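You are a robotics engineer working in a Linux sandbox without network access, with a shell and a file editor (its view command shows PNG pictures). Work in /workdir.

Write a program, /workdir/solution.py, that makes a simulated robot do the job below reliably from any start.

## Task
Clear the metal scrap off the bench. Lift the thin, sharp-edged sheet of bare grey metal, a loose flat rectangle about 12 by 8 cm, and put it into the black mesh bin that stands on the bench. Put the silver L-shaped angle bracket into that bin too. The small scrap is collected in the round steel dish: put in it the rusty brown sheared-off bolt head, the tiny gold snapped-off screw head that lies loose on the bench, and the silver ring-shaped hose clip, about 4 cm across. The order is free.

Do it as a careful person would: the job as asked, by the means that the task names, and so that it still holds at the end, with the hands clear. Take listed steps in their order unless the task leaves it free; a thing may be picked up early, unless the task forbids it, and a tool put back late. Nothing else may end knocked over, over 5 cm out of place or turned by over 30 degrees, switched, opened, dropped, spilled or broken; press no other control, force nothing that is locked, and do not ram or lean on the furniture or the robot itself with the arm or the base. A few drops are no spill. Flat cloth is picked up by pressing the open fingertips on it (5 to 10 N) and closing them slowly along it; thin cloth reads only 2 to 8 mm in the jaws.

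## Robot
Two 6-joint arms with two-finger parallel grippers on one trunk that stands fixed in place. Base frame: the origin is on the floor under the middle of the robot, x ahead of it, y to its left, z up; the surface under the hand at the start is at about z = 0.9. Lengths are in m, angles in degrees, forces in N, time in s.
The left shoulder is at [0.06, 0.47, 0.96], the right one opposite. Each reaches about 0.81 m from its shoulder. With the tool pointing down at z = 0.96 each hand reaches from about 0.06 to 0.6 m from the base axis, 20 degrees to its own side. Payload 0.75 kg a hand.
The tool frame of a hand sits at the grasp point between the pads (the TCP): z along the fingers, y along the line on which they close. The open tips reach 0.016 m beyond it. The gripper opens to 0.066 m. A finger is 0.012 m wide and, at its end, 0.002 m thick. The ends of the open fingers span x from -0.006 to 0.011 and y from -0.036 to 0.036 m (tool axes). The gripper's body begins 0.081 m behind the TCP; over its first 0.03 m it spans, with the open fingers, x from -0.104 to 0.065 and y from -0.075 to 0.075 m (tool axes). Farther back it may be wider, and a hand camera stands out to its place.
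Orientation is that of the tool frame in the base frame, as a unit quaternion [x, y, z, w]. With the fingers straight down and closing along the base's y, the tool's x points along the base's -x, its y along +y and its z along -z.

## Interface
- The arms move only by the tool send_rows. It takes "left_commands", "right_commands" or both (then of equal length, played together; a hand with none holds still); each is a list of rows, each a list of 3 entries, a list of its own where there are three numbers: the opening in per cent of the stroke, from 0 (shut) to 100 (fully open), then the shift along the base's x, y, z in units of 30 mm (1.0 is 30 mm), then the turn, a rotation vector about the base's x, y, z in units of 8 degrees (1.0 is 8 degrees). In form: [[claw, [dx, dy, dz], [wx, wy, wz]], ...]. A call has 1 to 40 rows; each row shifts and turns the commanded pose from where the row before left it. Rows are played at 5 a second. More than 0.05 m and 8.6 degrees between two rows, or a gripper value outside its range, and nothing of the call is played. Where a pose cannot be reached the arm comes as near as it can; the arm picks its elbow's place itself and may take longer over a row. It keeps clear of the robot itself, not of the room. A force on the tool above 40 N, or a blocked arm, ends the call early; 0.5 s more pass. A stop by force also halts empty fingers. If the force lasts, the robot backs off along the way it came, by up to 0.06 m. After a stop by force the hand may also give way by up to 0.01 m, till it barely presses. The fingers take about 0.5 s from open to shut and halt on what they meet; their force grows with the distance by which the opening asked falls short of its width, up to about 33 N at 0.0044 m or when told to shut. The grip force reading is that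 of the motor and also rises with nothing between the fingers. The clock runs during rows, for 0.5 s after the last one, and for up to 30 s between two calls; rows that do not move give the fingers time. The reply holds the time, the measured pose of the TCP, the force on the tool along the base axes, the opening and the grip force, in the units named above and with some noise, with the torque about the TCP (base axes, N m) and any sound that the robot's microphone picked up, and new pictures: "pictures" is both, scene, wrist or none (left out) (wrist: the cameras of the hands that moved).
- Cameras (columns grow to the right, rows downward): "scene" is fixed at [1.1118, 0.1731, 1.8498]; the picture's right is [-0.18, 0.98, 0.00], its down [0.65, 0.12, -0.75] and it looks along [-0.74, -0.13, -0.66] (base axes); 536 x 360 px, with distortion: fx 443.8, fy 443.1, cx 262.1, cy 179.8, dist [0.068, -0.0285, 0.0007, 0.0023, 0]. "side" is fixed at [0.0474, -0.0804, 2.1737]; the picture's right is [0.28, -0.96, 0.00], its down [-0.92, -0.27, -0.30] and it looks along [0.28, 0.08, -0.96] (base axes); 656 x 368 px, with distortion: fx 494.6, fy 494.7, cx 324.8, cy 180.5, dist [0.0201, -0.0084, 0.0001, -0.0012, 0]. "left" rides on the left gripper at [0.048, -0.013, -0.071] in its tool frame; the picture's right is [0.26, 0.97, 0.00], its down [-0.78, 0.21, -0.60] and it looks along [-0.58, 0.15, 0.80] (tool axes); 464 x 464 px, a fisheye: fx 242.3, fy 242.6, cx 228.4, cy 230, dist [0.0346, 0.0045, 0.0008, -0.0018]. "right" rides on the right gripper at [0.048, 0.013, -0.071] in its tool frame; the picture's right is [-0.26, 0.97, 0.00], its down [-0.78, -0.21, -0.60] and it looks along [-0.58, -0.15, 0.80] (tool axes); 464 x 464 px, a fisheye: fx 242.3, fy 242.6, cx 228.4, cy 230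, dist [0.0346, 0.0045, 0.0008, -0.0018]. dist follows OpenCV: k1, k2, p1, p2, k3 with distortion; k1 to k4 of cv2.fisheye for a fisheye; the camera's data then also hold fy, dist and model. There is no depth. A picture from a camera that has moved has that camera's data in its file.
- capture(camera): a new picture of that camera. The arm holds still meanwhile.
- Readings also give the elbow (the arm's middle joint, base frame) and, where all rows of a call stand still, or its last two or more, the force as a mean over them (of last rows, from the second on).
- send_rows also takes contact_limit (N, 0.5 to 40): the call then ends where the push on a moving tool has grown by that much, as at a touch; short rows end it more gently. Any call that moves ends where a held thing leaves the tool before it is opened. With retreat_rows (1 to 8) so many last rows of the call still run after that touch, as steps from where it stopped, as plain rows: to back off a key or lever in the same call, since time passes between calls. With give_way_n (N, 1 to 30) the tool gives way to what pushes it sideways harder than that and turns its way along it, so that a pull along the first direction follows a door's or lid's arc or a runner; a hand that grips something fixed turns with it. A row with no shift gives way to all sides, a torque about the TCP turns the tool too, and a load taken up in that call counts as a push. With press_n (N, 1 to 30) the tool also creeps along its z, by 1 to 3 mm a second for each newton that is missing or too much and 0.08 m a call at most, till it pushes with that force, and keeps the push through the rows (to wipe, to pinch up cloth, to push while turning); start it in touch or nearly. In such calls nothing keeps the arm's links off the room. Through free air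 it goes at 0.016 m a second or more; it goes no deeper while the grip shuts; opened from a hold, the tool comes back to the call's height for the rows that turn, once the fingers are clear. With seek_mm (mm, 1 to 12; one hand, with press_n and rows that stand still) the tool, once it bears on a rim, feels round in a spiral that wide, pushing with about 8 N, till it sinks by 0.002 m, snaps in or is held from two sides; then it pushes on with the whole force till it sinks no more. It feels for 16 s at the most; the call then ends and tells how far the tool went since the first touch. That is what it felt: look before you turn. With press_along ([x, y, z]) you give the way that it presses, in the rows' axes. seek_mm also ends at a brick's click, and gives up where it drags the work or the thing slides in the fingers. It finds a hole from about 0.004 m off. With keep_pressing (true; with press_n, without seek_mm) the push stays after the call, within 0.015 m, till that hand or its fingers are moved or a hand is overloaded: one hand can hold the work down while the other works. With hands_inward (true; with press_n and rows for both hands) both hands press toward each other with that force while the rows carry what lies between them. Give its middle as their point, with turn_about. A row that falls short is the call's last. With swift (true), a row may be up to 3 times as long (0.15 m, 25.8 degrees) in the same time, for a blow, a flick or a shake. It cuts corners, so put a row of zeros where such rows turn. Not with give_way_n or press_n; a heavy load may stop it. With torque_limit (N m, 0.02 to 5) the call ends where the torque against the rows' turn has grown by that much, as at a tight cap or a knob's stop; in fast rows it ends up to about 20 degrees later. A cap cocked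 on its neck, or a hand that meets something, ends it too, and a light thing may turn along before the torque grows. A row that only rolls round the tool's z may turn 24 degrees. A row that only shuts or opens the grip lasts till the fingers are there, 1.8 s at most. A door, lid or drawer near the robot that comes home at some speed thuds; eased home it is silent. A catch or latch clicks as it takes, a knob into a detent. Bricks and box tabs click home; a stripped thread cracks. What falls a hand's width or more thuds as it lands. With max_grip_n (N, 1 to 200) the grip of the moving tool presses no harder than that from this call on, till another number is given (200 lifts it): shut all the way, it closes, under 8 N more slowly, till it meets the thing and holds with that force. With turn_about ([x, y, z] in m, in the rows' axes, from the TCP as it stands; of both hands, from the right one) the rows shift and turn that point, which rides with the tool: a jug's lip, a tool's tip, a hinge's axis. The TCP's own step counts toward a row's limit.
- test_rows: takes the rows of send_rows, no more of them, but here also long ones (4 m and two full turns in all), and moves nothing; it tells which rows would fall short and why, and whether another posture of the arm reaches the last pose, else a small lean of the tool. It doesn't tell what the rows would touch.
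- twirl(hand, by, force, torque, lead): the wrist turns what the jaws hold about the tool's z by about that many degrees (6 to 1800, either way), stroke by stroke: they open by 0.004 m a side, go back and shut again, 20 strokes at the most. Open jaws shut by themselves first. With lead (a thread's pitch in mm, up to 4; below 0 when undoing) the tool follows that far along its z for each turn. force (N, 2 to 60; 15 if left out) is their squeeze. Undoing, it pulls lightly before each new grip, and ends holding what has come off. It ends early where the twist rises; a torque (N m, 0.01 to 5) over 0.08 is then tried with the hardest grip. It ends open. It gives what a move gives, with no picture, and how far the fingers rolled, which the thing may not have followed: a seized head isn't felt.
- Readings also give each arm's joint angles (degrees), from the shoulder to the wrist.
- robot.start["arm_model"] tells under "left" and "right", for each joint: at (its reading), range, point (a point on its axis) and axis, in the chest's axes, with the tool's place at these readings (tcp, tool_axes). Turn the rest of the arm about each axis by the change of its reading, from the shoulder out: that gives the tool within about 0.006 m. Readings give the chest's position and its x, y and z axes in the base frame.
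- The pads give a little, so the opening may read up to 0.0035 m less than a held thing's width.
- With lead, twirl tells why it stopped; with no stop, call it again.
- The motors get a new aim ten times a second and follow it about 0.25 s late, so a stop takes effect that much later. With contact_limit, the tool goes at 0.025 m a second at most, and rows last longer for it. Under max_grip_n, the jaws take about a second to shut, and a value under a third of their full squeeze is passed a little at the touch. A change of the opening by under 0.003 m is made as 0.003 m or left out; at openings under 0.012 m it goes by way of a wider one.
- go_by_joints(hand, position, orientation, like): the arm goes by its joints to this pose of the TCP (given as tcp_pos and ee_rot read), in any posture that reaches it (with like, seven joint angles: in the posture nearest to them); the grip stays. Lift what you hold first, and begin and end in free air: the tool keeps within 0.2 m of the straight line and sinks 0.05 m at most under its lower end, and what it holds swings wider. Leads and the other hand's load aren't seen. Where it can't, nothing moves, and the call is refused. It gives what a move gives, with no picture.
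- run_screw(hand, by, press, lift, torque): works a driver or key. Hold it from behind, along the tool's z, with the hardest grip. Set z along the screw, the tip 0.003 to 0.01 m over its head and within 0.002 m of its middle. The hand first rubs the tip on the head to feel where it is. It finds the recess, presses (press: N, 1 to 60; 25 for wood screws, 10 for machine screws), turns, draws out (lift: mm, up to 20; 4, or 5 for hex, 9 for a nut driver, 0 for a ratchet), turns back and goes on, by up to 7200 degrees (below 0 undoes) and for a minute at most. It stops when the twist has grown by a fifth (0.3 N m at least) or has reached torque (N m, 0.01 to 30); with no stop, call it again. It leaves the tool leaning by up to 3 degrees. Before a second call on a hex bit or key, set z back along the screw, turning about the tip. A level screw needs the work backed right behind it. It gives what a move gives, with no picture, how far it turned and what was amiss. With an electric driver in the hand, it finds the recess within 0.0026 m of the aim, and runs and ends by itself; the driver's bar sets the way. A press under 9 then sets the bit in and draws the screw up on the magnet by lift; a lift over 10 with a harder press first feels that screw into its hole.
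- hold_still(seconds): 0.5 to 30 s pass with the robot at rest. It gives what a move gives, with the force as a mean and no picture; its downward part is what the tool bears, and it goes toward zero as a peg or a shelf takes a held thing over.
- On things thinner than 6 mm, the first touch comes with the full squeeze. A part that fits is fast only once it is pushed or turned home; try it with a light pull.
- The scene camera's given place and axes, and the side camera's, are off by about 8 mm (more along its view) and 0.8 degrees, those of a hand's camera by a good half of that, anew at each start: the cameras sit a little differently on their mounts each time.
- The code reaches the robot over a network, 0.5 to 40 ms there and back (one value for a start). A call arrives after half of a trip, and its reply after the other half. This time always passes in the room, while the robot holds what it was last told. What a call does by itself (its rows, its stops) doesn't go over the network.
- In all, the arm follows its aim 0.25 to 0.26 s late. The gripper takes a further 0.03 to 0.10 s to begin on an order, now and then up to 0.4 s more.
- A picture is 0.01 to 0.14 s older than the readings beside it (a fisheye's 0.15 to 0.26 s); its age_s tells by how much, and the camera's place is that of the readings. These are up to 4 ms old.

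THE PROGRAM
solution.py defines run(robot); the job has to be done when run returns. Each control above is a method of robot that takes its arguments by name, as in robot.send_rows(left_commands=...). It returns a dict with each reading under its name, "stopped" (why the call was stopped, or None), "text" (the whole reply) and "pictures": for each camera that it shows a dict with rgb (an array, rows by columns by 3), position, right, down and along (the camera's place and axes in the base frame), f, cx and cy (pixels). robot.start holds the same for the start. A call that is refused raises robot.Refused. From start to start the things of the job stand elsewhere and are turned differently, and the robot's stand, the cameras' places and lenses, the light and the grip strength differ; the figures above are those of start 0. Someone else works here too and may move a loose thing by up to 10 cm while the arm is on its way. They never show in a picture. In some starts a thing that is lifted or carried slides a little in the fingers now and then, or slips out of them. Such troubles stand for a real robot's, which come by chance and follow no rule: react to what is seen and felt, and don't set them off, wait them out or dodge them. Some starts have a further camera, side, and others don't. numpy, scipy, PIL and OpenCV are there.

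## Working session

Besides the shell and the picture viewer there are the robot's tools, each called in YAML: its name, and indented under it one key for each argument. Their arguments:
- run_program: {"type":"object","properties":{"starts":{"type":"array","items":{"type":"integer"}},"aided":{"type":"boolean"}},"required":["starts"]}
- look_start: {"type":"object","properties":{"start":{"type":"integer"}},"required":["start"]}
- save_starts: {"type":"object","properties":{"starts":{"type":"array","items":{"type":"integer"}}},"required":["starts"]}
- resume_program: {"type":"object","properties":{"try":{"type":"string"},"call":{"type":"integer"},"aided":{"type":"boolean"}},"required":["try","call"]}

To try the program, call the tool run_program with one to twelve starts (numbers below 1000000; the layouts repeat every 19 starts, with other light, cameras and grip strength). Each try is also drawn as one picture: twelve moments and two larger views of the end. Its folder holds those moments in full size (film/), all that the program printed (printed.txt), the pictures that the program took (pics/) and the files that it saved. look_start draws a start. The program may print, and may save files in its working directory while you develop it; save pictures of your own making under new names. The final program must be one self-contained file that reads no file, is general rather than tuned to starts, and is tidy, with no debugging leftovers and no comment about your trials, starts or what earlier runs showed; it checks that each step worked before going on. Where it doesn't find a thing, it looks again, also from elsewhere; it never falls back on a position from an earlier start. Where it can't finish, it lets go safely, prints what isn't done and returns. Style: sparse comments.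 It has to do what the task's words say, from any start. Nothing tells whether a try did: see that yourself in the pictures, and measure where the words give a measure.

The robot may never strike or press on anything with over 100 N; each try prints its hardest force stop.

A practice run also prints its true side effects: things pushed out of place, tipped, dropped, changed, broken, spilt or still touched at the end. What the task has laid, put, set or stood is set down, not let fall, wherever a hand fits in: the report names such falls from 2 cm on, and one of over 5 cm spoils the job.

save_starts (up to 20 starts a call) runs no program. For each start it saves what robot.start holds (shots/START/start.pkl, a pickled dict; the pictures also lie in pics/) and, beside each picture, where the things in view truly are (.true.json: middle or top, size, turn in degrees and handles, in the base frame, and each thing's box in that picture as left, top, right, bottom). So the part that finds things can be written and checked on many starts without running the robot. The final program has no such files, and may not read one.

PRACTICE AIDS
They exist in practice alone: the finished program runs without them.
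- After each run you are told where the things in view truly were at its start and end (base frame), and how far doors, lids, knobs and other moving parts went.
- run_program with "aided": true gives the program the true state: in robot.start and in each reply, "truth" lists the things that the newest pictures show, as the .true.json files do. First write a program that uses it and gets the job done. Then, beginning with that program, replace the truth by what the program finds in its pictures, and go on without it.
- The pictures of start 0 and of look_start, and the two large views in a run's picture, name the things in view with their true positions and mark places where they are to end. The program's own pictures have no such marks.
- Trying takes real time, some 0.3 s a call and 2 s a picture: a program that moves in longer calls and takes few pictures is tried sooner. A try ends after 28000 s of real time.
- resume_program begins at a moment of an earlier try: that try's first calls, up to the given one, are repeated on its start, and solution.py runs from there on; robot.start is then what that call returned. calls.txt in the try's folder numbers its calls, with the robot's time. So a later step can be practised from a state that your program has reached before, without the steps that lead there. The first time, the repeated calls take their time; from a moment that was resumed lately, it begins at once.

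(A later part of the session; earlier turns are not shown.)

View /workdir/pics/a.png

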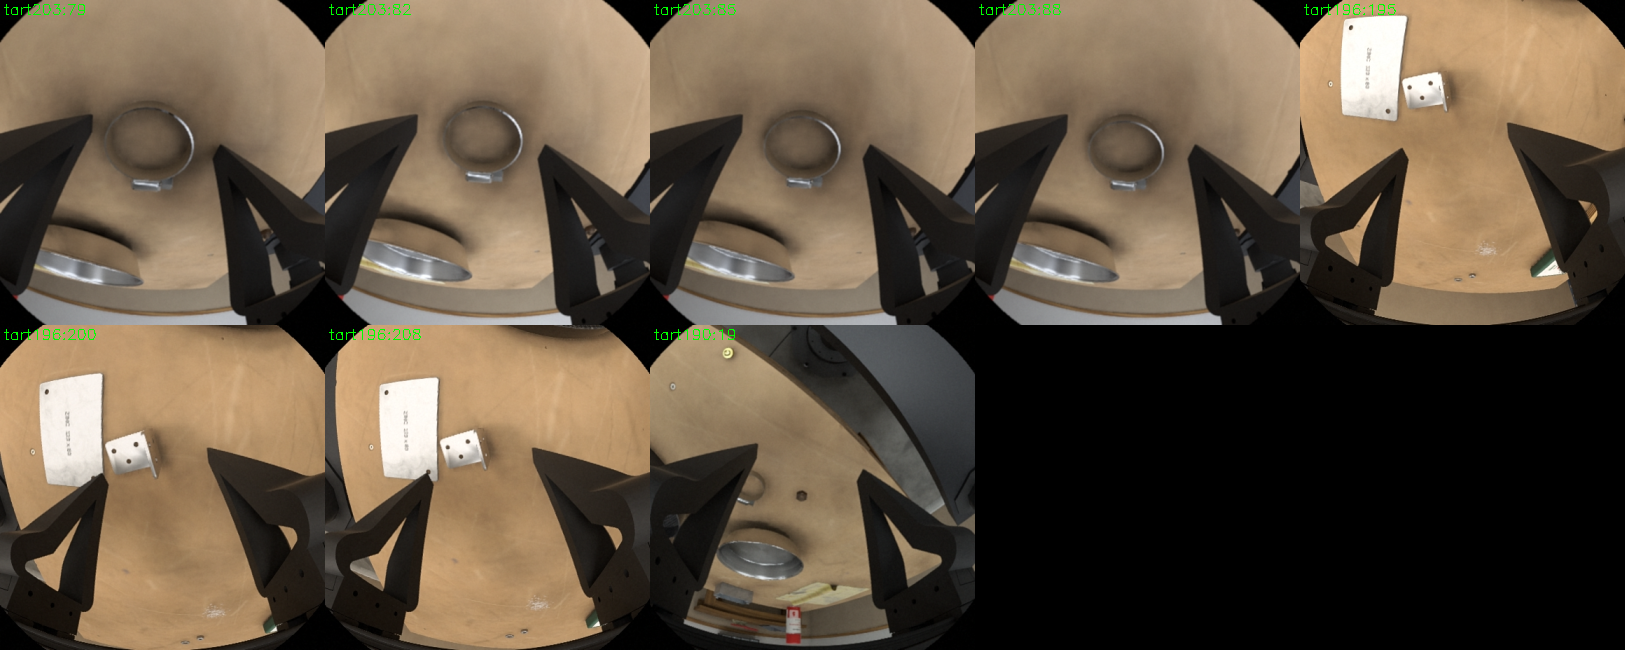

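```bash
cd /workdir && ls src dev && wc -l src/* && cat mk.sh && cat src/a_geom.py src/c_arm.py
```

```text
dev:
arm.py
base.py
data.py
dbg1.py
e1.py
e2.py
e3.py
e4.py
e5.py
e6.py
e7.py
f.sh
lib.py
log.py
mont.py
plan_all.py
rv.py
sub.py
t1.py
t10.py
t11.py
t12.py
t13.py
t14.py
t15.py
t16.py
t17.py
t18.py
t19.py
t2.py
t20.py
t21.py
t3.py
t4.py
t5.py
t6.py
t7.py
t8.py
t9.py
v1.py
v2.py
v3.py
v4.py

src:
a_geom.py
b_see.py
b_things.py
c_arm.py
d_scout.py
e_job.py
   76 src/a_geom.py
  187 src/b_see.py
  316 src/b_things.py
  283 src/c_arm.py
  216 src/d_scout.py
  542 src/e_job.py
 1620 total
#!/bin/sh
cd /workdir && cat src/a_geom.py src/b_see.py src/b_things.py src/c_arm.py src/d_scout.py src/e_job.py dev/log.py > solution.py && python -c "import ast;ast.parse(open('solution.py').read())" && wc -l solution.py
"""Clears the metal scrap off the bench: sheet and bracket into the bin, small parts into the dish."""
import copy
import itertools
import math

import cv2
import numpy as np
from scipy import ndimage, optimize
from scipy.spatial.transform import Rotation

BENCH = 0.9
TIP = 0.016
STAND_TOP, STAND_FRONT = 0.833, 0.185
BIN_FOOT, BIN_RIM, BIN_HEIGHT, BIN_BAND = 0.109, 0.127, 0.287, 0.028
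DISH_RIM, DISH_HEIGHT, DISH_FLOOR = 0.072, 0.042, 0.014
SHEET = np.array([0.12, 0.08])
LEG, LEG_WIDTH = 0.05, 0.035
CLIP_RADIUS, CLIP_HEIGHT = 0.0205, 0.012
STROKE, REACH = 0.066, 0.72
HAND_EYE = np.array([0.048, 0.0, -0.071])
UP = np.array([0.0, 0.0, 1.0])


class Setback(Exception):
    """A step did not work out; the thing has to be looked for and tried again."""


def norm(v):
    return np.linalg.norm(v, axis=-1)


def wrap(deg, period=360.0):
    return (deg + period / 2) % period - period / 2


def toward(deg):
    a = np.radians(deg)
    return np.stack([np.cos(a), np.sin(a)], -1)


def bearing(v):
    return np.degrees(np.arctan2(v[..., 1], v[..., 0]))


def at(xy, z):
    xy = np.asarray(xy, float)[..., :2]
    return np.concatenate([xy, np.broadcast_to(z, xy.shape[:-1])[..., None]], -1)


def turn(axis, deg):
    """Rotation matrices about the x (0), y (1) or z (2) axis."""
    a = np.radians(deg)
    i, j = (axis + 1) % 3, (axis + 2) % 3
    m = np.zeros(np.shape(a) + (3, 3))
    m[..., axis, axis] = 1
    m[..., i, i] = m[..., j, j] = np.cos(a)
    m[..., j, i], m[..., i, j] = np.sin(a), -np.sin(a)
    return m


def turn_between(old, new):
    return np.degrees(Rotation.from_matrix(new @ old.T).as_rotvec())


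def tool_frame(heading, lean=0.0, roll=0.0):
    """Fingers down, then leaning to point along the heading, then rolled about their own axis."""
    return turn(2, heading) @ turn(1, 180.0 - lean) @ turn(2, roll)


def grid(*axes):
    return np.stack(np.meshgrid(*axes, indexing="ij"), -1).reshape(-1, len(axes))


def circle(count):
    return toward(np.arange(count) * 360.0 / count)


# ---------------------------------------------------------------- arms

class Room:
    """What the arms have to keep clear of."""

    def __init__(self):
        self.bin = None
        self.dish = None
        self.edge = STAND_FRONT + 0.05
        self.lumps = {}

    def bin_gap(self, pts):
        if self.bin is None:
            return np.full(pts.shape[:-1], 1.0)
        here = np.stack([norm(pts[..., :2] - self.bin) - BIN_FOOT, pts[..., 2] - BENCH], -1)
        wall = np.array([BIN_RIM - BIN_FOOT, BIN_HEIGHT])
        along = np.clip(here @ wall / (wall @ wall), 0, 1)
        return norm(here - along[..., None] * wall) - 0.004

    def low_gap(self, pts, skip=()):
        """Distance to the dish and to what lies about, each taken as an upright cylinder."""
        lumps = dict(self.lumps)
        if self.dish is not None:
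            lumps["dish"] = (self.dish, DISH_RIM + 0.003, DISH_HEIGHT)
        gap = np.full(pts.shape[:-1], 1.0)
        for name, (xy, radius, height) in lumps.items():
            if name not in skip:
                gap = np.minimum(gap, corner_gap(norm(pts[..., :2] - xy) - radius, pts[..., 2] - BENCH - height))
        return gap

    def top_gap(self, pts):
        bench = corner_gap(self.edge - pts[..., 0], pts[..., 2] - BENCH)
        stand = corner_gap(pts[..., 0] - STAND_FRONT, pts[..., 2] - STAND_TOP)
        return np.minimum(bench, stand)


def corner_gap(a, b):
    return np.where((a > 0) & (b > 0), np.hypot(a, b), np.maximum(a, b))


class Arm:
    LIMITS = np.array([[-150, 150], [-98, 66], [10, 170], [-160, 160], [12, 122], [-162, 162]], float)
    BODY = np.array([
        [0.017, 0.06, -0.09, 0.02], [-0.017, 0.06, -0.09, 0.02], [0.017, -0.06, -0.09, 0.02],
        [-0.017, -0.06, -0.09, 0.02], [0, 0.025, -0.09, 0.034], [0, -0.025, -0.09, 0.034],
        [0.046, 0, -0.08, 0.023], [-0.098, 0.014, -0.117, 0.02], [-0.098, -0.014, -0.117, 0.02],
        [-0.06, 0, -0.128, 0.026], [0, 0, -0.13, 0.036], [0, 0, -0.165, 0.042], [0, 0, -0.2, 0.043]])
    NO_LOAD = np.zeros((0, 4))

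    def __init__(self, robot, side, room):
        self.robot, self.side, self.room = robot, side, room
        model = robot.start["arm_model"][side]
        joints = np.array(model["point"], float)
        upper = joints[3] - joints[1]
        self.shoulder = joints[1] + robot.start["chest position"]
        self.lengths = norm(upper), norm(joints[5] - joints[3]), norm(model["tcp"] - joints[5])
        self.crank = math.degrees(math.atan2(upper[0], upper[2])) - model["at"][1]
        self.other = None
        self.claw = 100.0
        self.load = self.NO_LOAD
        self.taken_at = None
        self.read(robot.start)
        self.aim, self.aim_rot = self.pos.copy(), self.rot.copy()
        self.home = self.pos.copy(), self.rot.copy()

    def read(self, reply):
        self.pos = np.array(reply[self.side + "_tcp_pos"], float)
        self.rot = Rotation.from_quat(reply[self.side + "_ee_rot"]).as_matrix()
        self.force = np.array(reply[self.side + "_ft_force"], float)
        self.width = float(reply[self.side + "_grip_width"])

    def heading_to(self, xy):
        return float(bearing(xy[:2] - self.shoulder[:2]))

    def forward(self, q):
        """Elbow, wrist, TCP and tool axes for rows of joint angles."""
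        waist = turn(2, q[..., 0])
        elbow = self.shoulder + self.lengths[0] * (waist @ turn(1, q[..., 1] + self.crank))[..., 2]
        fore = waist @ turn(1, q[..., 1] + q[..., 2])
        wrist = elbow + self.lengths[1] * fore[..., 2]
        rot = fore @ turn(2, q[..., 3]) @ turn(1, q[..., 4]) @ turn(2, q[..., 5])
        return elbow, wrist, wrist + self.lengths[2] * rot[..., 2], rot

    def inverse(self, pos, rot):
        """Joint angles with the elbow up, and whether they lie well within the joints' ranges."""
        a, b, c = self.lengths
        w = pos - c * rot[..., 2] - self.shoulder
        d = norm(w)
        bend = np.arccos(np.clip((d * d - a * a - b * b) / (2 * a * b), -1, 1))
        upper = np.arctan2(norm(w[..., :2]), w[..., 2]) - np.arctan2(b * np.sin(bend), a + b * np.cos(bend))
        waist, fore = bearing(w), np.degrees(upper + bend)
        m = np.swapaxes(turn(2, waist) @ turn(1, fore), -1, -2) @ rot
        lift = np.degrees(upper) - self.crank
        q = np.stack([waist, lift, fore - lift, bearing(m[..., 2]),
                      np.degrees(np.arccos(np.clip(m[..., 2, 2], -1, 1))),
                      np.degrees(np.arctan2(m[..., 2, 1], -m[..., 2, 0]))], -1)
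        return q, self.within(q) & (d < a + b - 0.008) & (norm(w[..., :2]) > 0.09)

    def unstretched(self, pos, rot):
        """The place itself, or the nearest one that the arm is long enough for."""
        a, b, c = self.lengths
        w = pos - c * rot[:, 2] - self.shoulder
        return pos - w * max(0.0, 1 - (a + b - 0.004) / norm(w))

    def within(self, q):
        return np.all((q >= self.LIMITS[:, 0]) & (q <= self.LIMITS[:, 1]), -1)

    def spheres(self, q, opening=None, load=None):
        """Centres and radii of balls that cover the forearm, the hand and its load."""
        half = (self.width if opening is None else opening) / 2
        fingers = [[0, s * (half + y), z, r] for s in (-1, 1)
                   for y, z, r in ((0.001, 0.01, 0.007), (0.004, -0.01, 0.013), (0.012, -0.042, 0.026))]
        hand = np.vstack([fingers, self.BODY, self.load if load is None else load])
        elbow, wrist, pos, rot = self.forward(q)
        steps = np.linspace(0, 0.88, 8)[:, None]
        fore = elbow[..., None, :] + steps * (wrist - elbow)[..., None, :]
        centres = np.concatenate([pos[..., None, :] + hand[:, :3] @ np.swapaxes(rot, -1, -2), fore], -2)
        return centres, np.concatenate([hand[:, 3], np.full(len(steps), 0.035)])

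    def gaps(self, q, opening=None, load=None, skip=()):
        """Free space toward the bin, the low things, and the bench and stand."""
        pts, radii = self.spheres(q, opening, load)
        room = self.room
        return np.stack([(g - radii).min(-1) for g in
                         (room.bin_gap(pts), room.low_gap(pts, skip), room.top_gap(pts))], -1)

    def rate(self, pos, rot, opening=STROKE, load=NO_LOAD, skip=(), margin=0.018):
        """How awkward each pose is for this arm; infinite where it can't be taken safely."""
        q, reached = self.inverse(pos, rot)
        cost = np.full(reached.shape, np.inf)
        q = q[reached]
        to_bin, to_things, _ = self.gaps(q, opening, load, skip).T
        strain = np.maximum([(0.07 - to_bin) / 0.02, (0.015 - to_things) / 0.007, (45 - q[:, 2]) / 15,
                             np.abs(q[:, 3]) / 120, np.abs(q[:, 5]) / 120], 0)
        cost[reached] = np.where((to_bin > margin) & (to_things > 0), (strain ** 2).sum(0), np.inf)
        return cost

    def turn_cost(self, rot):
        return norm(turn_between(self.aim_rot, rot)) / 120

    def room_to_move(self, q):
        """The gaps, the distance to the other hand, and how far a load is in over the bench."""
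        _, _, tcp, rot = self.forward(q)
        apart = norm(tcp - self.other.pos) - 0.24
        over_bench = np.ones_like(apart)
        if len(self.load):
            over_bench = (tcp + rot @ self.load[:, :3].mean(0))[..., 0] - self.room.edge
        return np.concatenate([self.gaps(q), apart[..., None], over_bench[..., None]], -1)

    def plan(self, goal):
        """Joint-space corners of a short free path, by way of up to two resting postures."""
        start = self.inverse(self.aim, self.aim_rot)[0]
        ends = self.room_to_move(np.array([start, goal]))
        reach, height, lean, heading = grid([0.22, 0.32, 0.42, 0.5], [1.0, 1.08, 1.2, 1.33], [0, 30, 65],
                                            np.linspace(start[0], goal[0], 5).tolist()
                                            + [start[0] - 20, start[0] + 20, goal[0] - 20, goal[0] + 20]).T
        vias, ok = self.inverse(at(self.shoulder[:2] + reach[:, None] * toward(heading), height),
                                tool_frame(heading, lean))
        vias = vias[ok]
        vias = np.vstack([np.c_[vias[:, :5], np.full(len(vias), roll)] for roll in (start[5], goal[5])])

        def cost(a, b):
            return norm((a - b) * [1, 1, 1, 0.5, 0.5, 0.2])

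        for margin, over_bench in ((0.045, 0.05), (0.03, 0.05), (0.025, 0.025), (0.018, -1.0)):
            wanted = np.array([margin, 0.03, 0.03, 0.03, over_bench])

            def free(a, b, gap_a, gap_b):
                t = np.linspace(0, 1, int(cost(a, b) / 2.0) + 3)[:, None]
                ease = np.clip(cost(a, b) * np.array([t, 1 - t]) / 25.0 - 0.4, 0, 1)
                need = np.minimum(*(np.minimum(g, wanted) * (1 - e) + wanted * e for g, e in zip((gap_a, gap_b), ease)))
                return np.all(self.room_to_move(a + t * (b - a)) >= need - 0.004)

            if free(start, goal, *ends):
                return [start, goal]
            open_vias = vias[np.all(self.room_to_move(vias) >= wanted, -1)]
            open_vias = open_vias[np.argsort(cost(start, open_vias) + cost(open_vias, goal))][:250]
            first, last = [], []
            for via in open_vias:
                out, back = free(start, via, ends[0], wanted), free(via, goal, wanted, ends[1])
                if out and back:
                    return [start, via, goal]
                first += [via] * bool(out)
                last += [via] * bool(back)
            pairs = sorted(itertools.product(first[:30], last[:30]),
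                           key=lambda v: cost(start, v[0]) + cost(*v) + cost(v[1], goal))
            for a, b in pairs[:300]:
                if free(a, b, wanted, wanted):
                    return [start, a, b, goal]
        raise Setback("no free path for the %s arm" % self.side)

    def play(self, poses, **options):
        """Sends the poses as rows, then a row of rest."""
        poses = [(self.unstretched(pos, rot), rot) for pos, rot in poses]
        poses.append(poses[-1])
        for i in range(0, len(poses), 40):
            rows, before = [], (self.aim, self.aim_rot)
            for pos, rot in poses[i:i + 40]:
                rows.append([self.claw, ((pos - self.aim) / 0.03).tolist(),
                             (turn_between(self.aim_rot, rot) / 8.0).tolist()])
                self.aim, self.aim_rot = pos, rot
            try:
                reply = self.robot.send_rows(**{self.side + "_commands": rows}, **options)
            except self.robot.Refused as refusal:
                self.aim, self.aim_rot = before
                raise Setback("a move of the %s arm was refused: %s" % (self.side, refusal))
            self.read(reply)
            if reply["stopped"] or "out of reach" in reply["text"] or norm(self.aim - self.pos) > 0.055:
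                LOG("TEXT", reply["text"], self.aim, self.pos)
                self.aim, self.aim_rot = self.pos.copy(), self.rot.copy()
                raise Setback("the %s arm did not get there (%s)" % (self.side, reply["stopped"] or "out of reach"))
        return reply

    def follow(self, corners, step=0.03):
        poses = []
        for a, b in zip(corners, corners[1:]):
            _, _, pos, rot = self.forward(np.linspace(a, b, 25))
            swing = max(norm(turn_between(r0, r1)) for r0, r1 in zip(rot, rot[1:]))
            count = math.ceil(24 * max(norm(np.diff(pos, axis=0)).max() / step, swing / 7.0, 0.01))
            _, _, pos, rot = self.forward(np.linspace(a, b, count + 1)[1:])
            poses += list(zip(pos, rot)) + [(pos[-1], rot[-1])]
        self.play(poses[:-1])

    def travel(self, pos, rot):
        self.follow(self.plan(self.inverse(np.asarray(pos, float), rot)[0]), 0.022 if len(self.load) else 0.03)

    def shift(self, by, step=0.015):
        """Moves the aim along a straight line."""
        count = max(1, math.ceil(norm(by) / step))
        self.play((self.aim + np.asarray(by) * (i + 1) / count, self.aim_rot) for i in range(count))

    def settle(self, pos, tolerance=0.002, tries=3):
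        """Works the soft arm to a place by its readings."""
        for _ in range(tries):
            if norm(pos - self.pos) > tolerance:
                self.shift(pos - self.pos)

    def sink(self, pos):
        """Goes over a place by the readings, and down toward its height if it is above that."""
        self.shift(np.minimum(pos - self.pos, [np.inf, np.inf, 0.0]), 0.012)

    def rise(self, z):
        """Goes straight up till the readings show that height."""
        self.shift(max(z - self.aim[2], 0.0) * UP, 0.012)
        for _ in range(2):
            if self.pos[2] < z - 0.004:
                self.shift((z - self.pos[2]) * UP)

    def feel(self, way, expected, early=0.012, late=0.014):
        """Creeps along a line till something holds the hand back near the expected place, then eases off."""
        trail = []
        for _ in range(40):
            aside = expected - self.pos
            ahead = aside @ way
            if ahead < -late:
                break
            trail.append(((self.aim - self.pos) @ way, self.pos @ way, -self.force @ way))
            LOG("feel", round(ahead * 1e3, 1), np.round(np.array(trail[-1]) * [1e3, 1e3, 1], 1), np.round((aside - ahead * way) * 1e3, 1))
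            if len(trail) > 2 and ahead < early:
                lag, gone, push = np.subtract(trail[-1], trail[-3])
                if gone < 0.0018 and push > 3.0 or gone < 0.0006 and trail[-1][0] > 0.009:
                    self.shift(-lag * way)
                    return True
            stride = np.clip((ahead - early) / 2, 0.003, 0.012)
            self.shift(stride * way + np.clip(0.6 * (aside - ahead * way), -0.004, 0.004))
        return False

    def jaws(self, opening):
        self.claw = float(np.clip(100.0 * opening / STROKE, 0, 100))
        self.play([(self.aim, self.aim_rot)] * 3)

    def shut(self, gently):
        self.claw = 0.0
        self.play([(self.aim, self.aim_rot)] * (7 if gently else 2), max_grip_n=10 if gently else 200)

    def park(self):
        if norm(self.aim - self.home[0]) > 0.001:
            self.travel(*self.home)

    def go(self, pos, rot):
        self.other.park()
        self.travel(pos, rot)
```

```bash
cd /workdir && cat src/e_job.py
```

```text
# ---------------------------------------------------------------- the job

HOVER = 0.075
CARRY = 0.08
JAW_OPENING = {"clip": STROKE, "bolt": 0.036, "screw": 0.032, "bracket": STROKE}
HELD_WIDTH = {"clip": (0.0385, 0.053), "bolt": (0.005, 0.019), "screw": (0.001, 0.014), "bracket": (0.0008, 0.04),
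              "sheet": (0.0008, 0.007)}
DISH_SPOTS = {"clip": (0.018, 0.0), "bolt": (-0.024, 0.02), "screw": (-0.024, -0.02)}
SHEET_INSET = 0.016
WRIST_GIVE = 0.005
PINCH_PITCH, PINCH_HEIGHT, PINCH_OPENING, PINCH_OFF_SHOULDER = 12.0, 0.016, 0.046, 0.29
PINCH_LIFTS = [0.0, -0.008, 0.008]
LEANS = [0, -10, 10, -20, 20, -30, 28, -40]
AHEAD = np.array([1.0, 0.0, 0.0])


def upright_poses(leans):
    heading, lean = grid(np.arange(0, 360, 7.5), leans).T
    return heading, lean, tool_frame(heading, lean)


def lean_cost(lean):
    """Leaning is awkward, most so where it brings the camera down to a grazing view."""
    return (lean / np.where(lean > 0, 13, 20)) ** 2


def tcp_over(xy, rot, floor=BENCH):
    """The TCP that has the lowest part of the fingertips on the floor at that place."""
    tilt = -rot[..., 2, 0]
    bite = (0.001 + 0.004 * np.clip(3 * tilt, -1, 1))[..., None] * rot[..., 0] + (TIP - 0.003) * rot[..., 2]
    return at(xy - bite[..., :2], floor - TIP * rot[..., 2, 2] + 0.007 * np.abs(tilt))


def bracket_holds(seen):
    """Places to pinch the bracket: point, closing direction, height of the fingertips and a cost."""
    table = {"flat": [([0.0015, 0, 0.03], [1, 0, 0], 0.016, 0), ([0.0015, 0, 0.03], [0, 1, 0], 0.016, 3)],
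             "on edge": [([0.0015, 0, 0.025], [1, 0, 0], 0.01, 0), ([0.025, 0, 0.0015], [0, 0, 1], 0.01, 0)],
             "tent": [([0, 0, 0], [0, 1, 0], 0.01, 0)]}[seen.lie]
    ends = [bracket_points(np.array([point, np.add(point, way)]), seen.lie, seen.xy, seen.yaw) for point, way, *_ in table]
    return [(a[:2], float(bearing(b - a)), *hold[2:]) for (a, b), hold in zip(ends, table)]


def bracket_balls(seen):
    pts = [[0.0015, y, d][::s] for s in (1, -1) for y in (-0.009, 0.009) for d in (0.008, 0.025, 0.042)]
    return np.c_[bracket_points(np.array(pts), seen.lie, seen.xy, seen.yaw), np.full(len(pts), 0.013)]


def sheet_load(rot, inset=SHEET_INSET, yaw=90.0):
    """Balls over the pinched sheet, in the tool's frame."""
    ahead, left = (grid(np.linspace(-0.05, 0.05, 5), [-0.03, 0, 0.03]) @ turn(2, yaw)[:2, :2].T).T
    return np.c_[left * rot[1, 0], 0 * left, ahead + inset + 0.015, np.full(len(left), 0.016)]


def holds(arm, name):
    return arm.width > 0.8 * HELD_WIDTH[name][0]


def check_hold(arm, name):
    if not holds(arm, name):
        raise Setback("the %s slipped out of the fingers" % name)


class Grasp:
    def __init__(self, arm, cost, pos, rot, hold=0):
        self.arm, self.cost, self.pos, self.rot, self.hold = arm, cost, pos, rot, hold


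class Job:
    def __init__(self, robot):
        self.robot, self.room = robot, Room()
        self.arms = Arm(robot, "left", self.room), Arm(robot, "right", self.room)
        self.arms[0].other, self.arms[1].other = self.arms[::-1]
        self.scout = Scout(robot, self.room, self.arms)
        self.done, self.dropped, self.misses = set(), {}, {name: [] for name in FINDERS}
        self.failed_pinches = 0

    # -- choosing poses

    def shunned(self, name, arms, rot):
        """Extra cost of poses like those that have failed on this thing."""
        return sum(4 * (norm(turn_between(g.rot, rot)) < 35) + 1.5 for g in self.misses[name] if g.arm in arms)

    def grasp_for(self, arm, name, seen):
        """The arm's best way to take a thing from above."""
        heading, lean, rot = upright_poses(LEANS)
        opening, options = JAW_OPENING[name], []
        places = bracket_holds(seen) if name == "bracket" else [(seen.xy, seen.yaw + 90, 0.0, 0)]
        for hold, (xy, closing, height, penalty) in enumerate(places):
            pos = tcp_over(xy, rot, BENCH + height)
            skew = np.abs(wrap(heading + 90 - closing, 180))
            cost = penalty + lean_cost(lean) + arm.rate(pos, rot, opening, skip=(name,))
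            cost += 0.5 * arm.rate(pos + HOVER * UP, rot, skip=(name,))
            cost += arm.turn_cost(rot) + self.shunned(name, [arm], rot)
            cost += 3 * ramp(self.room.edge + 0.008 - pos[:, 0] + np.abs(rot[:, 0, 1]) * opening / 2, 0, 0.015)
            if name == "clip":
                cost += np.where(skew < 40, (skew / 30) ** 2, np.inf)
            if name == "bracket":
                cost += np.where(skew < 16, (skew / 6) ** 2, np.inf)
            i = np.argmin(cost)
            options.append(Grasp(arm, cost[i], pos[i], rot[i], hold))
        return min(options, key=lambda grasp: grasp.cost)

    def setting_pose(self, arm, xy, floor, opening, load, leans, skip=()):
        heading, lean, rot = upright_poses(leans)
        pos = tcp_over(xy, rot, floor)
        cost = ((lean - leans[0]) / 16) ** 2 + arm.rate(pos, rot, opening, load, skip)
        cost += 0.5 * arm.rate(pos + HOVER * UP, rot, STROKE, load, skip)
        cost += arm.turn_cost(rot)
        i = np.argmin(cost)
        return Grasp(arm, cost[i], pos[i], rot[i])

    def dish_pose(self, arm, name):
        return self.setting_pose(arm, self.room.dish + DISH_SPOTS[name], BENCH + DISH_FLOOR, JAW_OPENING[name],
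                                 Arm.NO_LOAD, [0, -10, 10, 20, 28], ("dish", name))

    def bin_poses(self, arm, load):
        """The pose to come in from, above the rim, and the deepest safe pose to let go; None if there is none."""
        centre, rim = self.room.bin, BENCH + BIN_HEIGHT
        lean, swing, short, z, slant = grid(np.arange(10, 71, 10), [-24, -12, 0, 12, 24], np.arange(-0.02, 0.11, 0.015),
                                            rim + np.arange(-0.12, 0.1, 0.015), [0, 1]).T
        heading = arm.heading_to(centre) + swing
        pos, rot = at(centre - short[:, None] * toward(heading), z), tool_frame(heading, lean)
        balls = pos[:, None] + load[:, :3] @ np.swapaxes(rot, -1, -2)
        inside = (norm(balls[..., :2] - centre) + load[:, 3]).max(-1) < BIN_RIM - 0.028
        way = UP - slant[:, None] * rot[..., 2]
        climb_out = np.maximum(rim + 0.05 - (balls[..., 2] - load[:, 3]).min(-1), 0.0)
        entry = pos + way * (climb_out / way[:, 2])[:, None]
        pos, rot, entry = pos[inside], rot[inside], entry[inside]
        cost = (pos[:, 2] - rim) / 0.025
        for t in np.linspace(0, 1, 5):
            cost += arm.rate(pos + t * (entry - pos), rot, 0.04, load, margin=0.03) / 5
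        i = np.argmin(cost)
        return (entry[i], pos[i], rot[i]) if np.isfinite(cost[i]) else None

    def delivers(self, arm, name):
        if name in DISH_SPOTS:
            return self.dish_pose(arm, name).cost < 25
        if len(arm.load):
            load = arm.load
        elif name == "sheet":
            load = sheet_load(self.pinch_pose(arm, 0.0)[1], SHEET_INSET + 0.01) + [0, 0, 0, 0.004]
        else:
            load = np.c_[0.035 * circle(6), np.tile([0.015, 0.018], (6, 1))]
        return self.bin_poses(arm, load) is not None

    def choose_grasp(self, name):
        grasps = [self.grasp_for(arm, name, self.scout.leads[name]) for arm in self.arms]
        grasps = [grasp for grasp in grasps if np.isfinite(grasp.cost)]
        if not grasps:
            near = self.scout.leads[name].xy
            self.scout.misleads[name].append(near)
            self.scout.lose(name, near)
            raise Setback("no hand gets at the %s" % name)
        return min(grasps, key=lambda grasp: grasp.cost + (0 if self.delivers(grasp.arm, name) else 12))

    # -- taking from above

    def look_from(self, pose, name, above=HOVER):
        self.misses[name].append(pose)
        pose.arm.go(pose.pos + above * UP, pose.rot)
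        seen = self.scout.steady(pose.arm, name)
        self.misses[name].pop()
        return seen

    def hover(self, name):
        """Brings a hand over the thing, as often as its place or the best way to it changes."""
        grasp = self.choose_grasp(name)
        for _ in range(5):
            arm = grasp.arm
            LOG("hover", name, arm.side, round(grasp.cost, 1), grasp.pos.round(3), np.degrees(np.arccos(-grasp.rot[2, 2])).round(), bearing(-grasp.rot[:, 0]).round(), grasp.hold)
            self.look_from(grasp, name)
            self.scout.bin_moved()
            there, grasp = grasp, self.choose_grasp(name)
            if (grasp.arm is arm and norm(grasp.pos - there.pos) < 0.025
                    and norm(turn_between(there.rot, grasp.rot)) < 25):
                break
        return grasp

    def aim_at(self, grasp, name, floor=BENCH):
        """Corrects the grasp's place by a new picture; tells whether the thing still showed there."""
        arm, before = grasp.arm, self.scout.leads[name]
        view = self.scout.hand_view(arm)
        view.pos = view.pos + (BENCH - floor) * UP
        seen = self.scout.spot(view, name, before.xy, 0.04)
        LOG("aim", name, arm.pos.round(4), seen and (seen.xy.round(4), round(seen.quality, 2), round(seen.yaw)))
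        if seen is None or norm(seen.xy - before.xy) > 0.02:
            return False
        if name == "bracket" and (seen.lie != before.lie or abs(wrap(seen.yaw - before.yaw)) > 15):
            return False
        self.scout.set_lead(name, seen)
        xy = bracket_holds(seen)[grasp.hold][0] if name == "bracket" else seen.xy
        grasp.pos = at(tcp_over(xy, grasp.rot), grasp.pos[2])
        return True

    def take(self, name):
        grasp = self.hover(name)
        arm = grasp.arm
        self.misses[name].append(grasp)
        arm.jaws(JAW_OPENING[name])
        arm.go(grasp.pos + 0.045 * UP, grasp.rot)
        if not (self.aim_at(grasp, name) or self.aim_at(grasp, name)):
            raise Setback("the %s is no longer under the hand" % name)
        if name == "bracket":
            for height in (0.025, 0.008, 0.0, 0.0):
                arm.sink(grasp.pos + height * UP)
        else:
            arm.sink(grasp.pos + 0.022 * UP)
            self.aim_at(grasp, name)
            if not arm.feel(-UP, grasp.pos):
                raise Setback("the fingers felt no bench under the %s" % name)
            for _ in range(4):
                self.aim_at(grasp, name, BENCH + arm.pos[2] - grasp.pos[2])
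                miss = at(grasp.pos - arm.pos, 0.0)
                LOG("miss", (miss @ arm.rot * 1e3).round(1))
                if np.all(np.abs(miss @ arm.rot)[:2] < [0.002, 0.005]):
                    break
                arm.shift(miss)
        self.grip(arm, name, self.load_of(arm, name))
        arm.rise(grasp.pos[2] + CARRY)
        check_hold(arm, name)
        self.misses[name].pop()
        return arm

    def load_of(self, arm, name):
        seen = self.scout.leads[name]
        if name == "bracket":
            balls = bracket_balls(seen)
        else:
            radius = max(BULK[name][0] - 0.006, 0.0)
            balls = np.c_[at(seen.xy + radius * circle(8), BENCH + 0.006), np.full(8, 0.006)]
        return np.c_[(balls[:, :3] - arm.pos) @ arm.rot, balls[:, 3]]

    def grip(self, arm, name, load):
        """Closes gently, so that a thing caught askew isn't squeezed out, and only then with the whole force."""
        arm.shut(gently=True)
        LOG("gentle", arm.width, arm.force)
        low, high = HELD_WIDTH[name]
        if not low < arm.width < high:
            raise Setback("the jaws missed the %s" % name)
        arm.shut(gently=False)
        LOG("grip", name, arm.width, arm.force)
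        check_hold(arm, name)
        arm.load, arm.taken_at = load, (arm.pos.copy(), arm.aim_rot)
        self.scout.set_lead(name, None)
        self.dropped.pop(name, None)

    # -- putting away

    def set_down(self, arm, name, pos):
        """Lowers the held thing till it touches, opens a little and draws the hand up."""
        arm.sink(pos + 0.024 * UP)
        arm.feel(-UP, pos, early=0.018)
        check_hold(arm, name)
        arm.load = Arm.NO_LOAD
        arm.jaws(arm.width + 0.014)
        arm.rise(pos[2] + HOVER)
        arm.jaws(STROKE)

    def over_dish(self, arm, name):
        """Brings the hand over the thing's spot in the dish and sees that the dish stands still there."""
        for _ in range(6):
            pose = self.dish_pose(arm, name)
            if not np.isfinite(pose.cost):
                raise Setback("the %s hand can't reach the dish" % arm.side)
            arm.travel(pose.pos + (CARRY - DISH_FLOOR) * UP, pose.rot)
            seen = find_dish(self.scout.hand_view(arm), self.room.dish, 0.14)
            LOG("dish", arm.pos.round(3), seen and (seen.xy.round(4), round(seen.quality, 2)))
            if seen is None:
                self.scout.dish_doubt = 1.0
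                self.scout.overview()
                continue
            change = seen.xy - self.room.dish
            self.scout.dish_doubt = 1.0
            self.scout.note_dish(seen)
            if norm(change) < 0.004:
                return pose.pos + at(change, 0.0)
        raise Setback("the dish was not found standing still")

    def in_dish(self, arm, name):
        view = self.scout.hand_view(arm)
        self.scout.note_dish(find_dish(view, self.room.dish, 0.14))
        seen = self.scout.spot(view, name, self.room.dish, DISH_RIM - 0.008, BENCH + DISH_FLOOR)
        LOG("in dish", name, seen and ((seen.xy - self.room.dish).round(3), round(seen.quality, 2)))
        return seen is not None

    def look_into_dish(self, name):
        """Whether the thing lies in the dish, as seen from up to three sides."""
        heading, lean, rot = upright_poses([0, 15])
        shunned = np.zeros(len(heading))
        for _ in range(3):
            pos = at(self.room.dish - 0.02 * toward(heading), BENCH + 0.1)
            floor = at(self.room.dish + 0.045 * circle(12), BENCH + DISH_FLOOR)
            arm, pos, chosen = self.scout.vantage(self.arms, pos, rot, floor, shunned)
            shunned += 8 * (norm(turn_between(chosen, rot)) < 50)
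            arm.go(pos, chosen)
            if self.in_dish(arm, name):
                return True
        return False

    def put_in_dish(self, arm, name):
        self.set_down(arm, name, self.over_dish(arm, name))
        if not (self.in_dish(arm, name) or self.look_into_dish(name)):
            self.scout.lose(name, self.room.dish)
            self.scout.search([name], 4)
            if self.scout.sees(name):
                raise Setback("the %s lies on the bench again" % name)

    def put_in_bin(self, arm, name):
        self.scout.bin_moved()
        for _ in range(4):
            poses = self.bin_poses(arm, arm.load)
            if poses is None:
                raise Setback("the %s hand can't reach into the bin" % arm.side)
            entry, low, rot = poses
            arm.travel(entry + 0.01 * UP, rot)
            arm.settle(entry, 0.006, 2)
            self.scout.hand_view(arm)  #dbg
            LOG("bin", entry.round(3), low.round(3), np.degrees(np.arccos(-rot[2, 2])).round(), self.room.bin.round(3))
            if not self.scout.bin_moved():
                break
        else:
            raise Setback("the bin was not found standing still")
        for part in (0.5, 1.0):
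            arm.shift(part * (low - arm.pos))
        check_hold(arm, name)
        LOG("release", (arm.pos - low).round(3), arm.gaps(arm.inverse(arm.pos, arm.rot)[0]).round(3))
        arm.load = Arm.NO_LOAD
        arm.jaws(0.04)
        for part in (0.5, 1.0):
            arm.shift(part * (entry - arm.pos))
        arm.jaws(STROKE)
        self.scout.hand_view(arm)  #dbg

    def hand_over(self, arm, name):
        """Sets the thing down where the other hand can take it."""
        room, sheet = self.room, self.scout.leads.get("sheet")
        spots = grid(np.arange(room.edge + 0.06, 0.5, 0.03), np.arange(-0.3, 0.31, 0.03))
        free = np.minimum(room.low_gap(at(spots, BENCH)), room.bin_gap(at(spots, BENCH)) - 0.03) > 0.06
        if sheet is not None:
            free &= norm(spots - sheet.xy) > 0.12
        taken_pos, taken_rot = arm.taken_at
        lean = math.degrees(math.atan2(-taken_rot[2, 0], -taken_rot[2, 2]))
        leans, options = [lean] if name == "bracket" else [lean, 0, 10, 20], []
        for xy in spots[free]:
            mine = self.setting_pose(arm, xy, BENCH, JAW_OPENING[name], arm.load, leans)
            theirs = self.setting_pose(arm.other, xy, BENCH, STROKE, Arm.NO_LOAD, [0, 10, 20])
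            options.append((mine.cost + 2 * theirs.cost, mine))
        cost, pose = min(options, key=lambda option: option[0], default=(np.inf, None))
        if not np.isfinite(cost):
            raise Setback("there is no place to pass the %s on" % name)
        pos = at(pose.pos, taken_pos[2])
        LOG("hand over", name, pos.round(3), round(cost, 1))
        arm.travel(pos + CARRY * UP, pose.rot)
        self.set_down(arm, name, pos)
        self.scout.lose(name, pos)
        self.scout.scan(arm, self.scout.hand_view(arm), [name])

    # -- the sheet

    def pinch_pose(self, arm, y):
        """The hand nearly level before the bench's edge, one finger over the other."""
        rot = tool_frame(0.0, 90 - PINCH_PITCH, -90.0 if arm.side == "right" else 90.0)
        return np.array([self.room.edge - 0.01, y, BENCH + PINCH_HEIGHT]), rot

    def choose_pinch(self, sheet):
        options = []
        for arm in self.arms:
            if self.delivers(arm, "sheet"):
                for y in arm.shoulder[1] - np.sign(arm.shoulder[1]) * np.arange(PINCH_OFF_SHOULDER, 0.55, 0.02):
                    pos, rot = self.pinch_pose(arm, y)
                    way = pos + np.array([[0.01, 0, 0], [-0.075, 0, 0], [-0.075, 0, 0.06], [0.04, 0, 0.07]])
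                    cost = arm.rate(way, np.tile(rot, (len(way), 1, 1)), load=sheet_load(rot), margin=0.025).mean()
                    stops = [sheet.xy, np.array([self.room.edge + 0.052, y]), np.array([self.room.edge + 0.028, y])]
                    cost += sum(self.drag_pose(a, b).cost for a, b in zip(stops, stops[1:])) / 2
                    options.append((cost + abs(y - sheet.xy[1]) / 0.06, arm, y))
        cost, arm, y = min(options, key=lambda option: option[0], default=(np.inf, None, None))
        if not np.isfinite(cost):
            raise Setback("there is no way to take the sheet")
        return arm, y

    def drag_pose(self, start, end):
        heading, lean, rot = upright_poses(LEANS[:6])
        options = []
        for arm in self.arms:
            cost = 2 * lean_cost(lean) + sum(arm.rate(tcp_over(xy, rot) + h * UP, rot, 0.0, margin=0.025)
                                             for xy in np.linspace(start, end, 3) for h in (0.003, HOVER)) / 3
            cost += self.shunned("sheet", [arm], rot)
            i = np.argmin(cost)
            options.append(Grasp(arm, cost[i], tcp_over(start, rot[i]), rot[i]))
        return min(options, key=lambda grasp: grasp.cost)

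    def view_sheet(self):
        """The sheet and the x of the bench's edge before it, both from one picture taken from above."""
        sheet, edge = self.scout.leads["sheet"], self.room.edge
        heading, lean, x, y, z = grid(np.arange(-90, 91, 15), [-20, -10, 0, 10, 20], np.arange(0, 0.13, 0.03),
                                      [-0.04, 0, 0.04], [0.13, 0.17]).T
        pts = np.vstack([sheet_outline(np.array([[*sheet.xy, 1, sheet.yaw]]), -0.01)[0],
                         at(grid([edge - 0.02, edge + 0.02], sheet.xy[1] + np.linspace(-0.15, 0.15, 15)), BENCH)])
        rot = tool_frame(heading, lean)
        cost = (heading / 60) ** 2 + 20 * z + self.shunned("sheet", self.arms, rot)
        arm, pos, rot = self.scout.vantage(self.arms, np.c_[edge + x, sheet.xy[1] + y, BENCH + z], rot, pts, cost)
        sheet, view = self.look_from(Grasp(arm, 0.0, pos, rot), "sheet", 0.0)
        edge, _, quality = find_edge(view, sheet.xy[1], 0.17, (edge - 0.05, edge + 0.05))
        LOG("sheet", arm.side, sheet.xy.round(4), round(edge, 4), round(quality, 2), round(self.room.edge, 4))
        return sheet, edge if quality > 0.4 else None

    def drag_sheet(self, start, end):
        """Presses the shut fingertips on the sheet and slides it."""
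        press = np.array([0.012, 0.0]) if end[0] < self.room.edge + 0.04 else np.zeros(2)
        pose = self.drag_pose(start + press, end + press)
        if not np.isfinite(pose.cost):
            raise Setback("no hand can slide the sheet")
        arm = pose.arm
        seen, _ = self.look_from(pose, "sheet")
        if norm(seen.xy - start) > 0.03:
            return
        arm.jaws(0.0)
        pos = tcp_over(seen.xy + press, pose.rot, BENCH + 0.003)
        arm.sink(pos + 0.022 * UP)
        if not arm.feel(-UP, pos):
            raise Setback("the fingers felt no sheet")
        arm.shift(-0.005 * UP)
        goal, slack = arm.pos[:2] + (end - start) * (1 + WRIST_GIVE / norm(end - start)), arm.aim - arm.pos
        for _ in range(12):
            left = goal - arm.pos[:2]
            LOG("drag", (left * 1e3).round(1), arm.force, round((arm.aim - arm.pos)[2] * 1e3, 1))
            if abs(left[0]) < 0.0015 and abs(left[1]) < 0.01:
                break
            arm.shift(at(left * min(0.75, 0.05 / norm(left)), 0.0), 0.008)
        arm.shift(at(slack - (arm.aim - arm.pos), 0.0))
        LOG("eased", ((goal - arm.pos[:2]) * 1e3).round(1), arm.force)
        arm.rise(pos[2] + 0.05)
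        arm.jaws(STROKE)
        seen.xy = seen.xy + end - start

    def take_sheet(self):
        """Slides the sheet part way over the bench's edge and pinches it there by its faces."""
        arm, y = self.choose_pinch(self.scout.leads["sheet"])
        LOG("pinch at", arm.side, round(y, 3))
        for _ in range(7):
            sheet, edge = self.view_sheet()
            inset = sheet.xy[0] - (self.room.edge if edge is None else edge)
            if edge is not None and inset < SHEET_INSET + 0.008 and abs(sheet.xy[1] - y) < 0.03:
                break
            last_leg = edge is not None and inset < 0.075 and abs(sheet.xy[1] - y) < 0.025
            goal = [sheet.xy[0] - inset + SHEET_INSET, sheet.xy[1]] if last_leg else [sheet.xy[0] - inset + 0.052, y]
            self.drag_sheet(sheet.xy, np.array(goal))
        else:
            raise Setback("the sheet would not slide to the edge")
        pos, rot = self.pinch_pose(arm, sheet.xy[1])
        pos[2] += PINCH_LIFTS[self.failed_pinches % len(PINCH_LIFTS)]
        arm.go(pos - 0.075 * AHEAD + 0.05 * UP, rot)
        self.failed_pinches += 1
        arm.jaws(PINCH_OPENING)
        arm.shift(-0.04 * UP)
        arm.settle(pos - 0.06 * AHEAD, 0.003, 5)
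        self.scout.hand_view(arm)  #dbg
        if not arm.feel(AHEAD, pos, 0.02, 0.035):
            raise Setback("the lower finger did not find the bench's edge")
        arm.settle(arm.pos - 0.006 * AHEAD, 0.002, 3)
        self.scout.hand_view(arm)  #dbg
        self.grip(arm, "sheet", sheet_load(rot, inset, sheet.yaw))
        self.failed_pinches -= 1
        self.scout.hand_view(arm)  #dbg
        arm.rise(BENCH + 0.04)
        arm.shift(0.04 * (AHEAD + UP))
        check_hold(arm, "sheet")
        return arm

    # -- the whole

    def recover(self, name):
        """Leaves both hands empty, open and clear of the bench."""
        for arm in self.arms:
            if len(arm.load) and holds(arm, name):
                pos, rot = arm.taken_at
                arm.travel(pos + CARRY * UP, rot)
                self.set_down(arm, name, pos)
                self.scout.lose(name, pos)
            elif len(arm.load):
                self.dropped[name] = arm.pos + arm.rot @ arm.load[:, :3].mean(0)
                arm.load = Arm.NO_LOAD
                self.scout.lose(name, arm.pos)
            if arm.pos[2] < BENCH + HOVER:
                arm.jaws(min(arm.width + 0.02, STROKE))
                if arm.rot[2, 2] > -0.5:
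                    arm.shift([self.room.edge - 0.085 - arm.pos[0], 0, 0])
                arm.rise(BENCH + HOVER)
            if arm.claw < 100:
                arm.jaws(STROKE)

    def fell_in(self, name):
        """Whether a thing that slipped out of the fingers and isn't on the bench has landed where it belongs."""
        spot = self.dropped.get(name)
        if spot is None or self.scout.sees(name):
            return False
        if name in DISH_SPOTS:
            return norm(spot[:2] - self.room.dish) < DISH_RIM + 0.1 and self.look_into_dish(name)
        return norm(spot[:2] - self.room.bin) < BIN_RIM + 0.04 and spot[2] > BENCH + BIN_HEIGHT - 0.15

    def clear(self, name):
        """One try at putting a thing where it belongs."""
        self.scout.search([name])
        if not self.fell_in(name):
            if self.scout.leads[name] is None or self.room.bin is None or self.room.dish is None:
                raise Setback("the %s or its container was not found" % name)
            arm = self.take_sheet() if name == "sheet" else self.take(name)
            if not self.delivers(arm, name):
                self.hand_over(arm, name)
                return
            (self.put_in_dish if name in DISH_SPOTS else self.put_in_bin)(arm, name)
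        self.scout.set_lead(name, None)
        self.done.add(name)

    def work(self):
        self.scout.begin()
        attempt(self.scout.search, FINDERS)
        for name in list(FINDERS) * 2:
            for _ in range(4):
                if name not in self.done and not attempt(self.clear, name):
                    attempt(self.recover, name)
        for arm in self.arms:
            attempt(arm.park)


def attempt(step, *args):
    try:
        step(*args)
    except Setback as setback:
        print("Setback: %s." % setback)
        return False
    return True


def run(robot):
    job = Job(robot)
    with np.errstate(invalid="ignore"):
        job.work()
    missing = [name for name in FINDERS if name not in job.done]
    print("Not done: " + ", ".join(missing) if missing else "All the scrap is cleared.")
```

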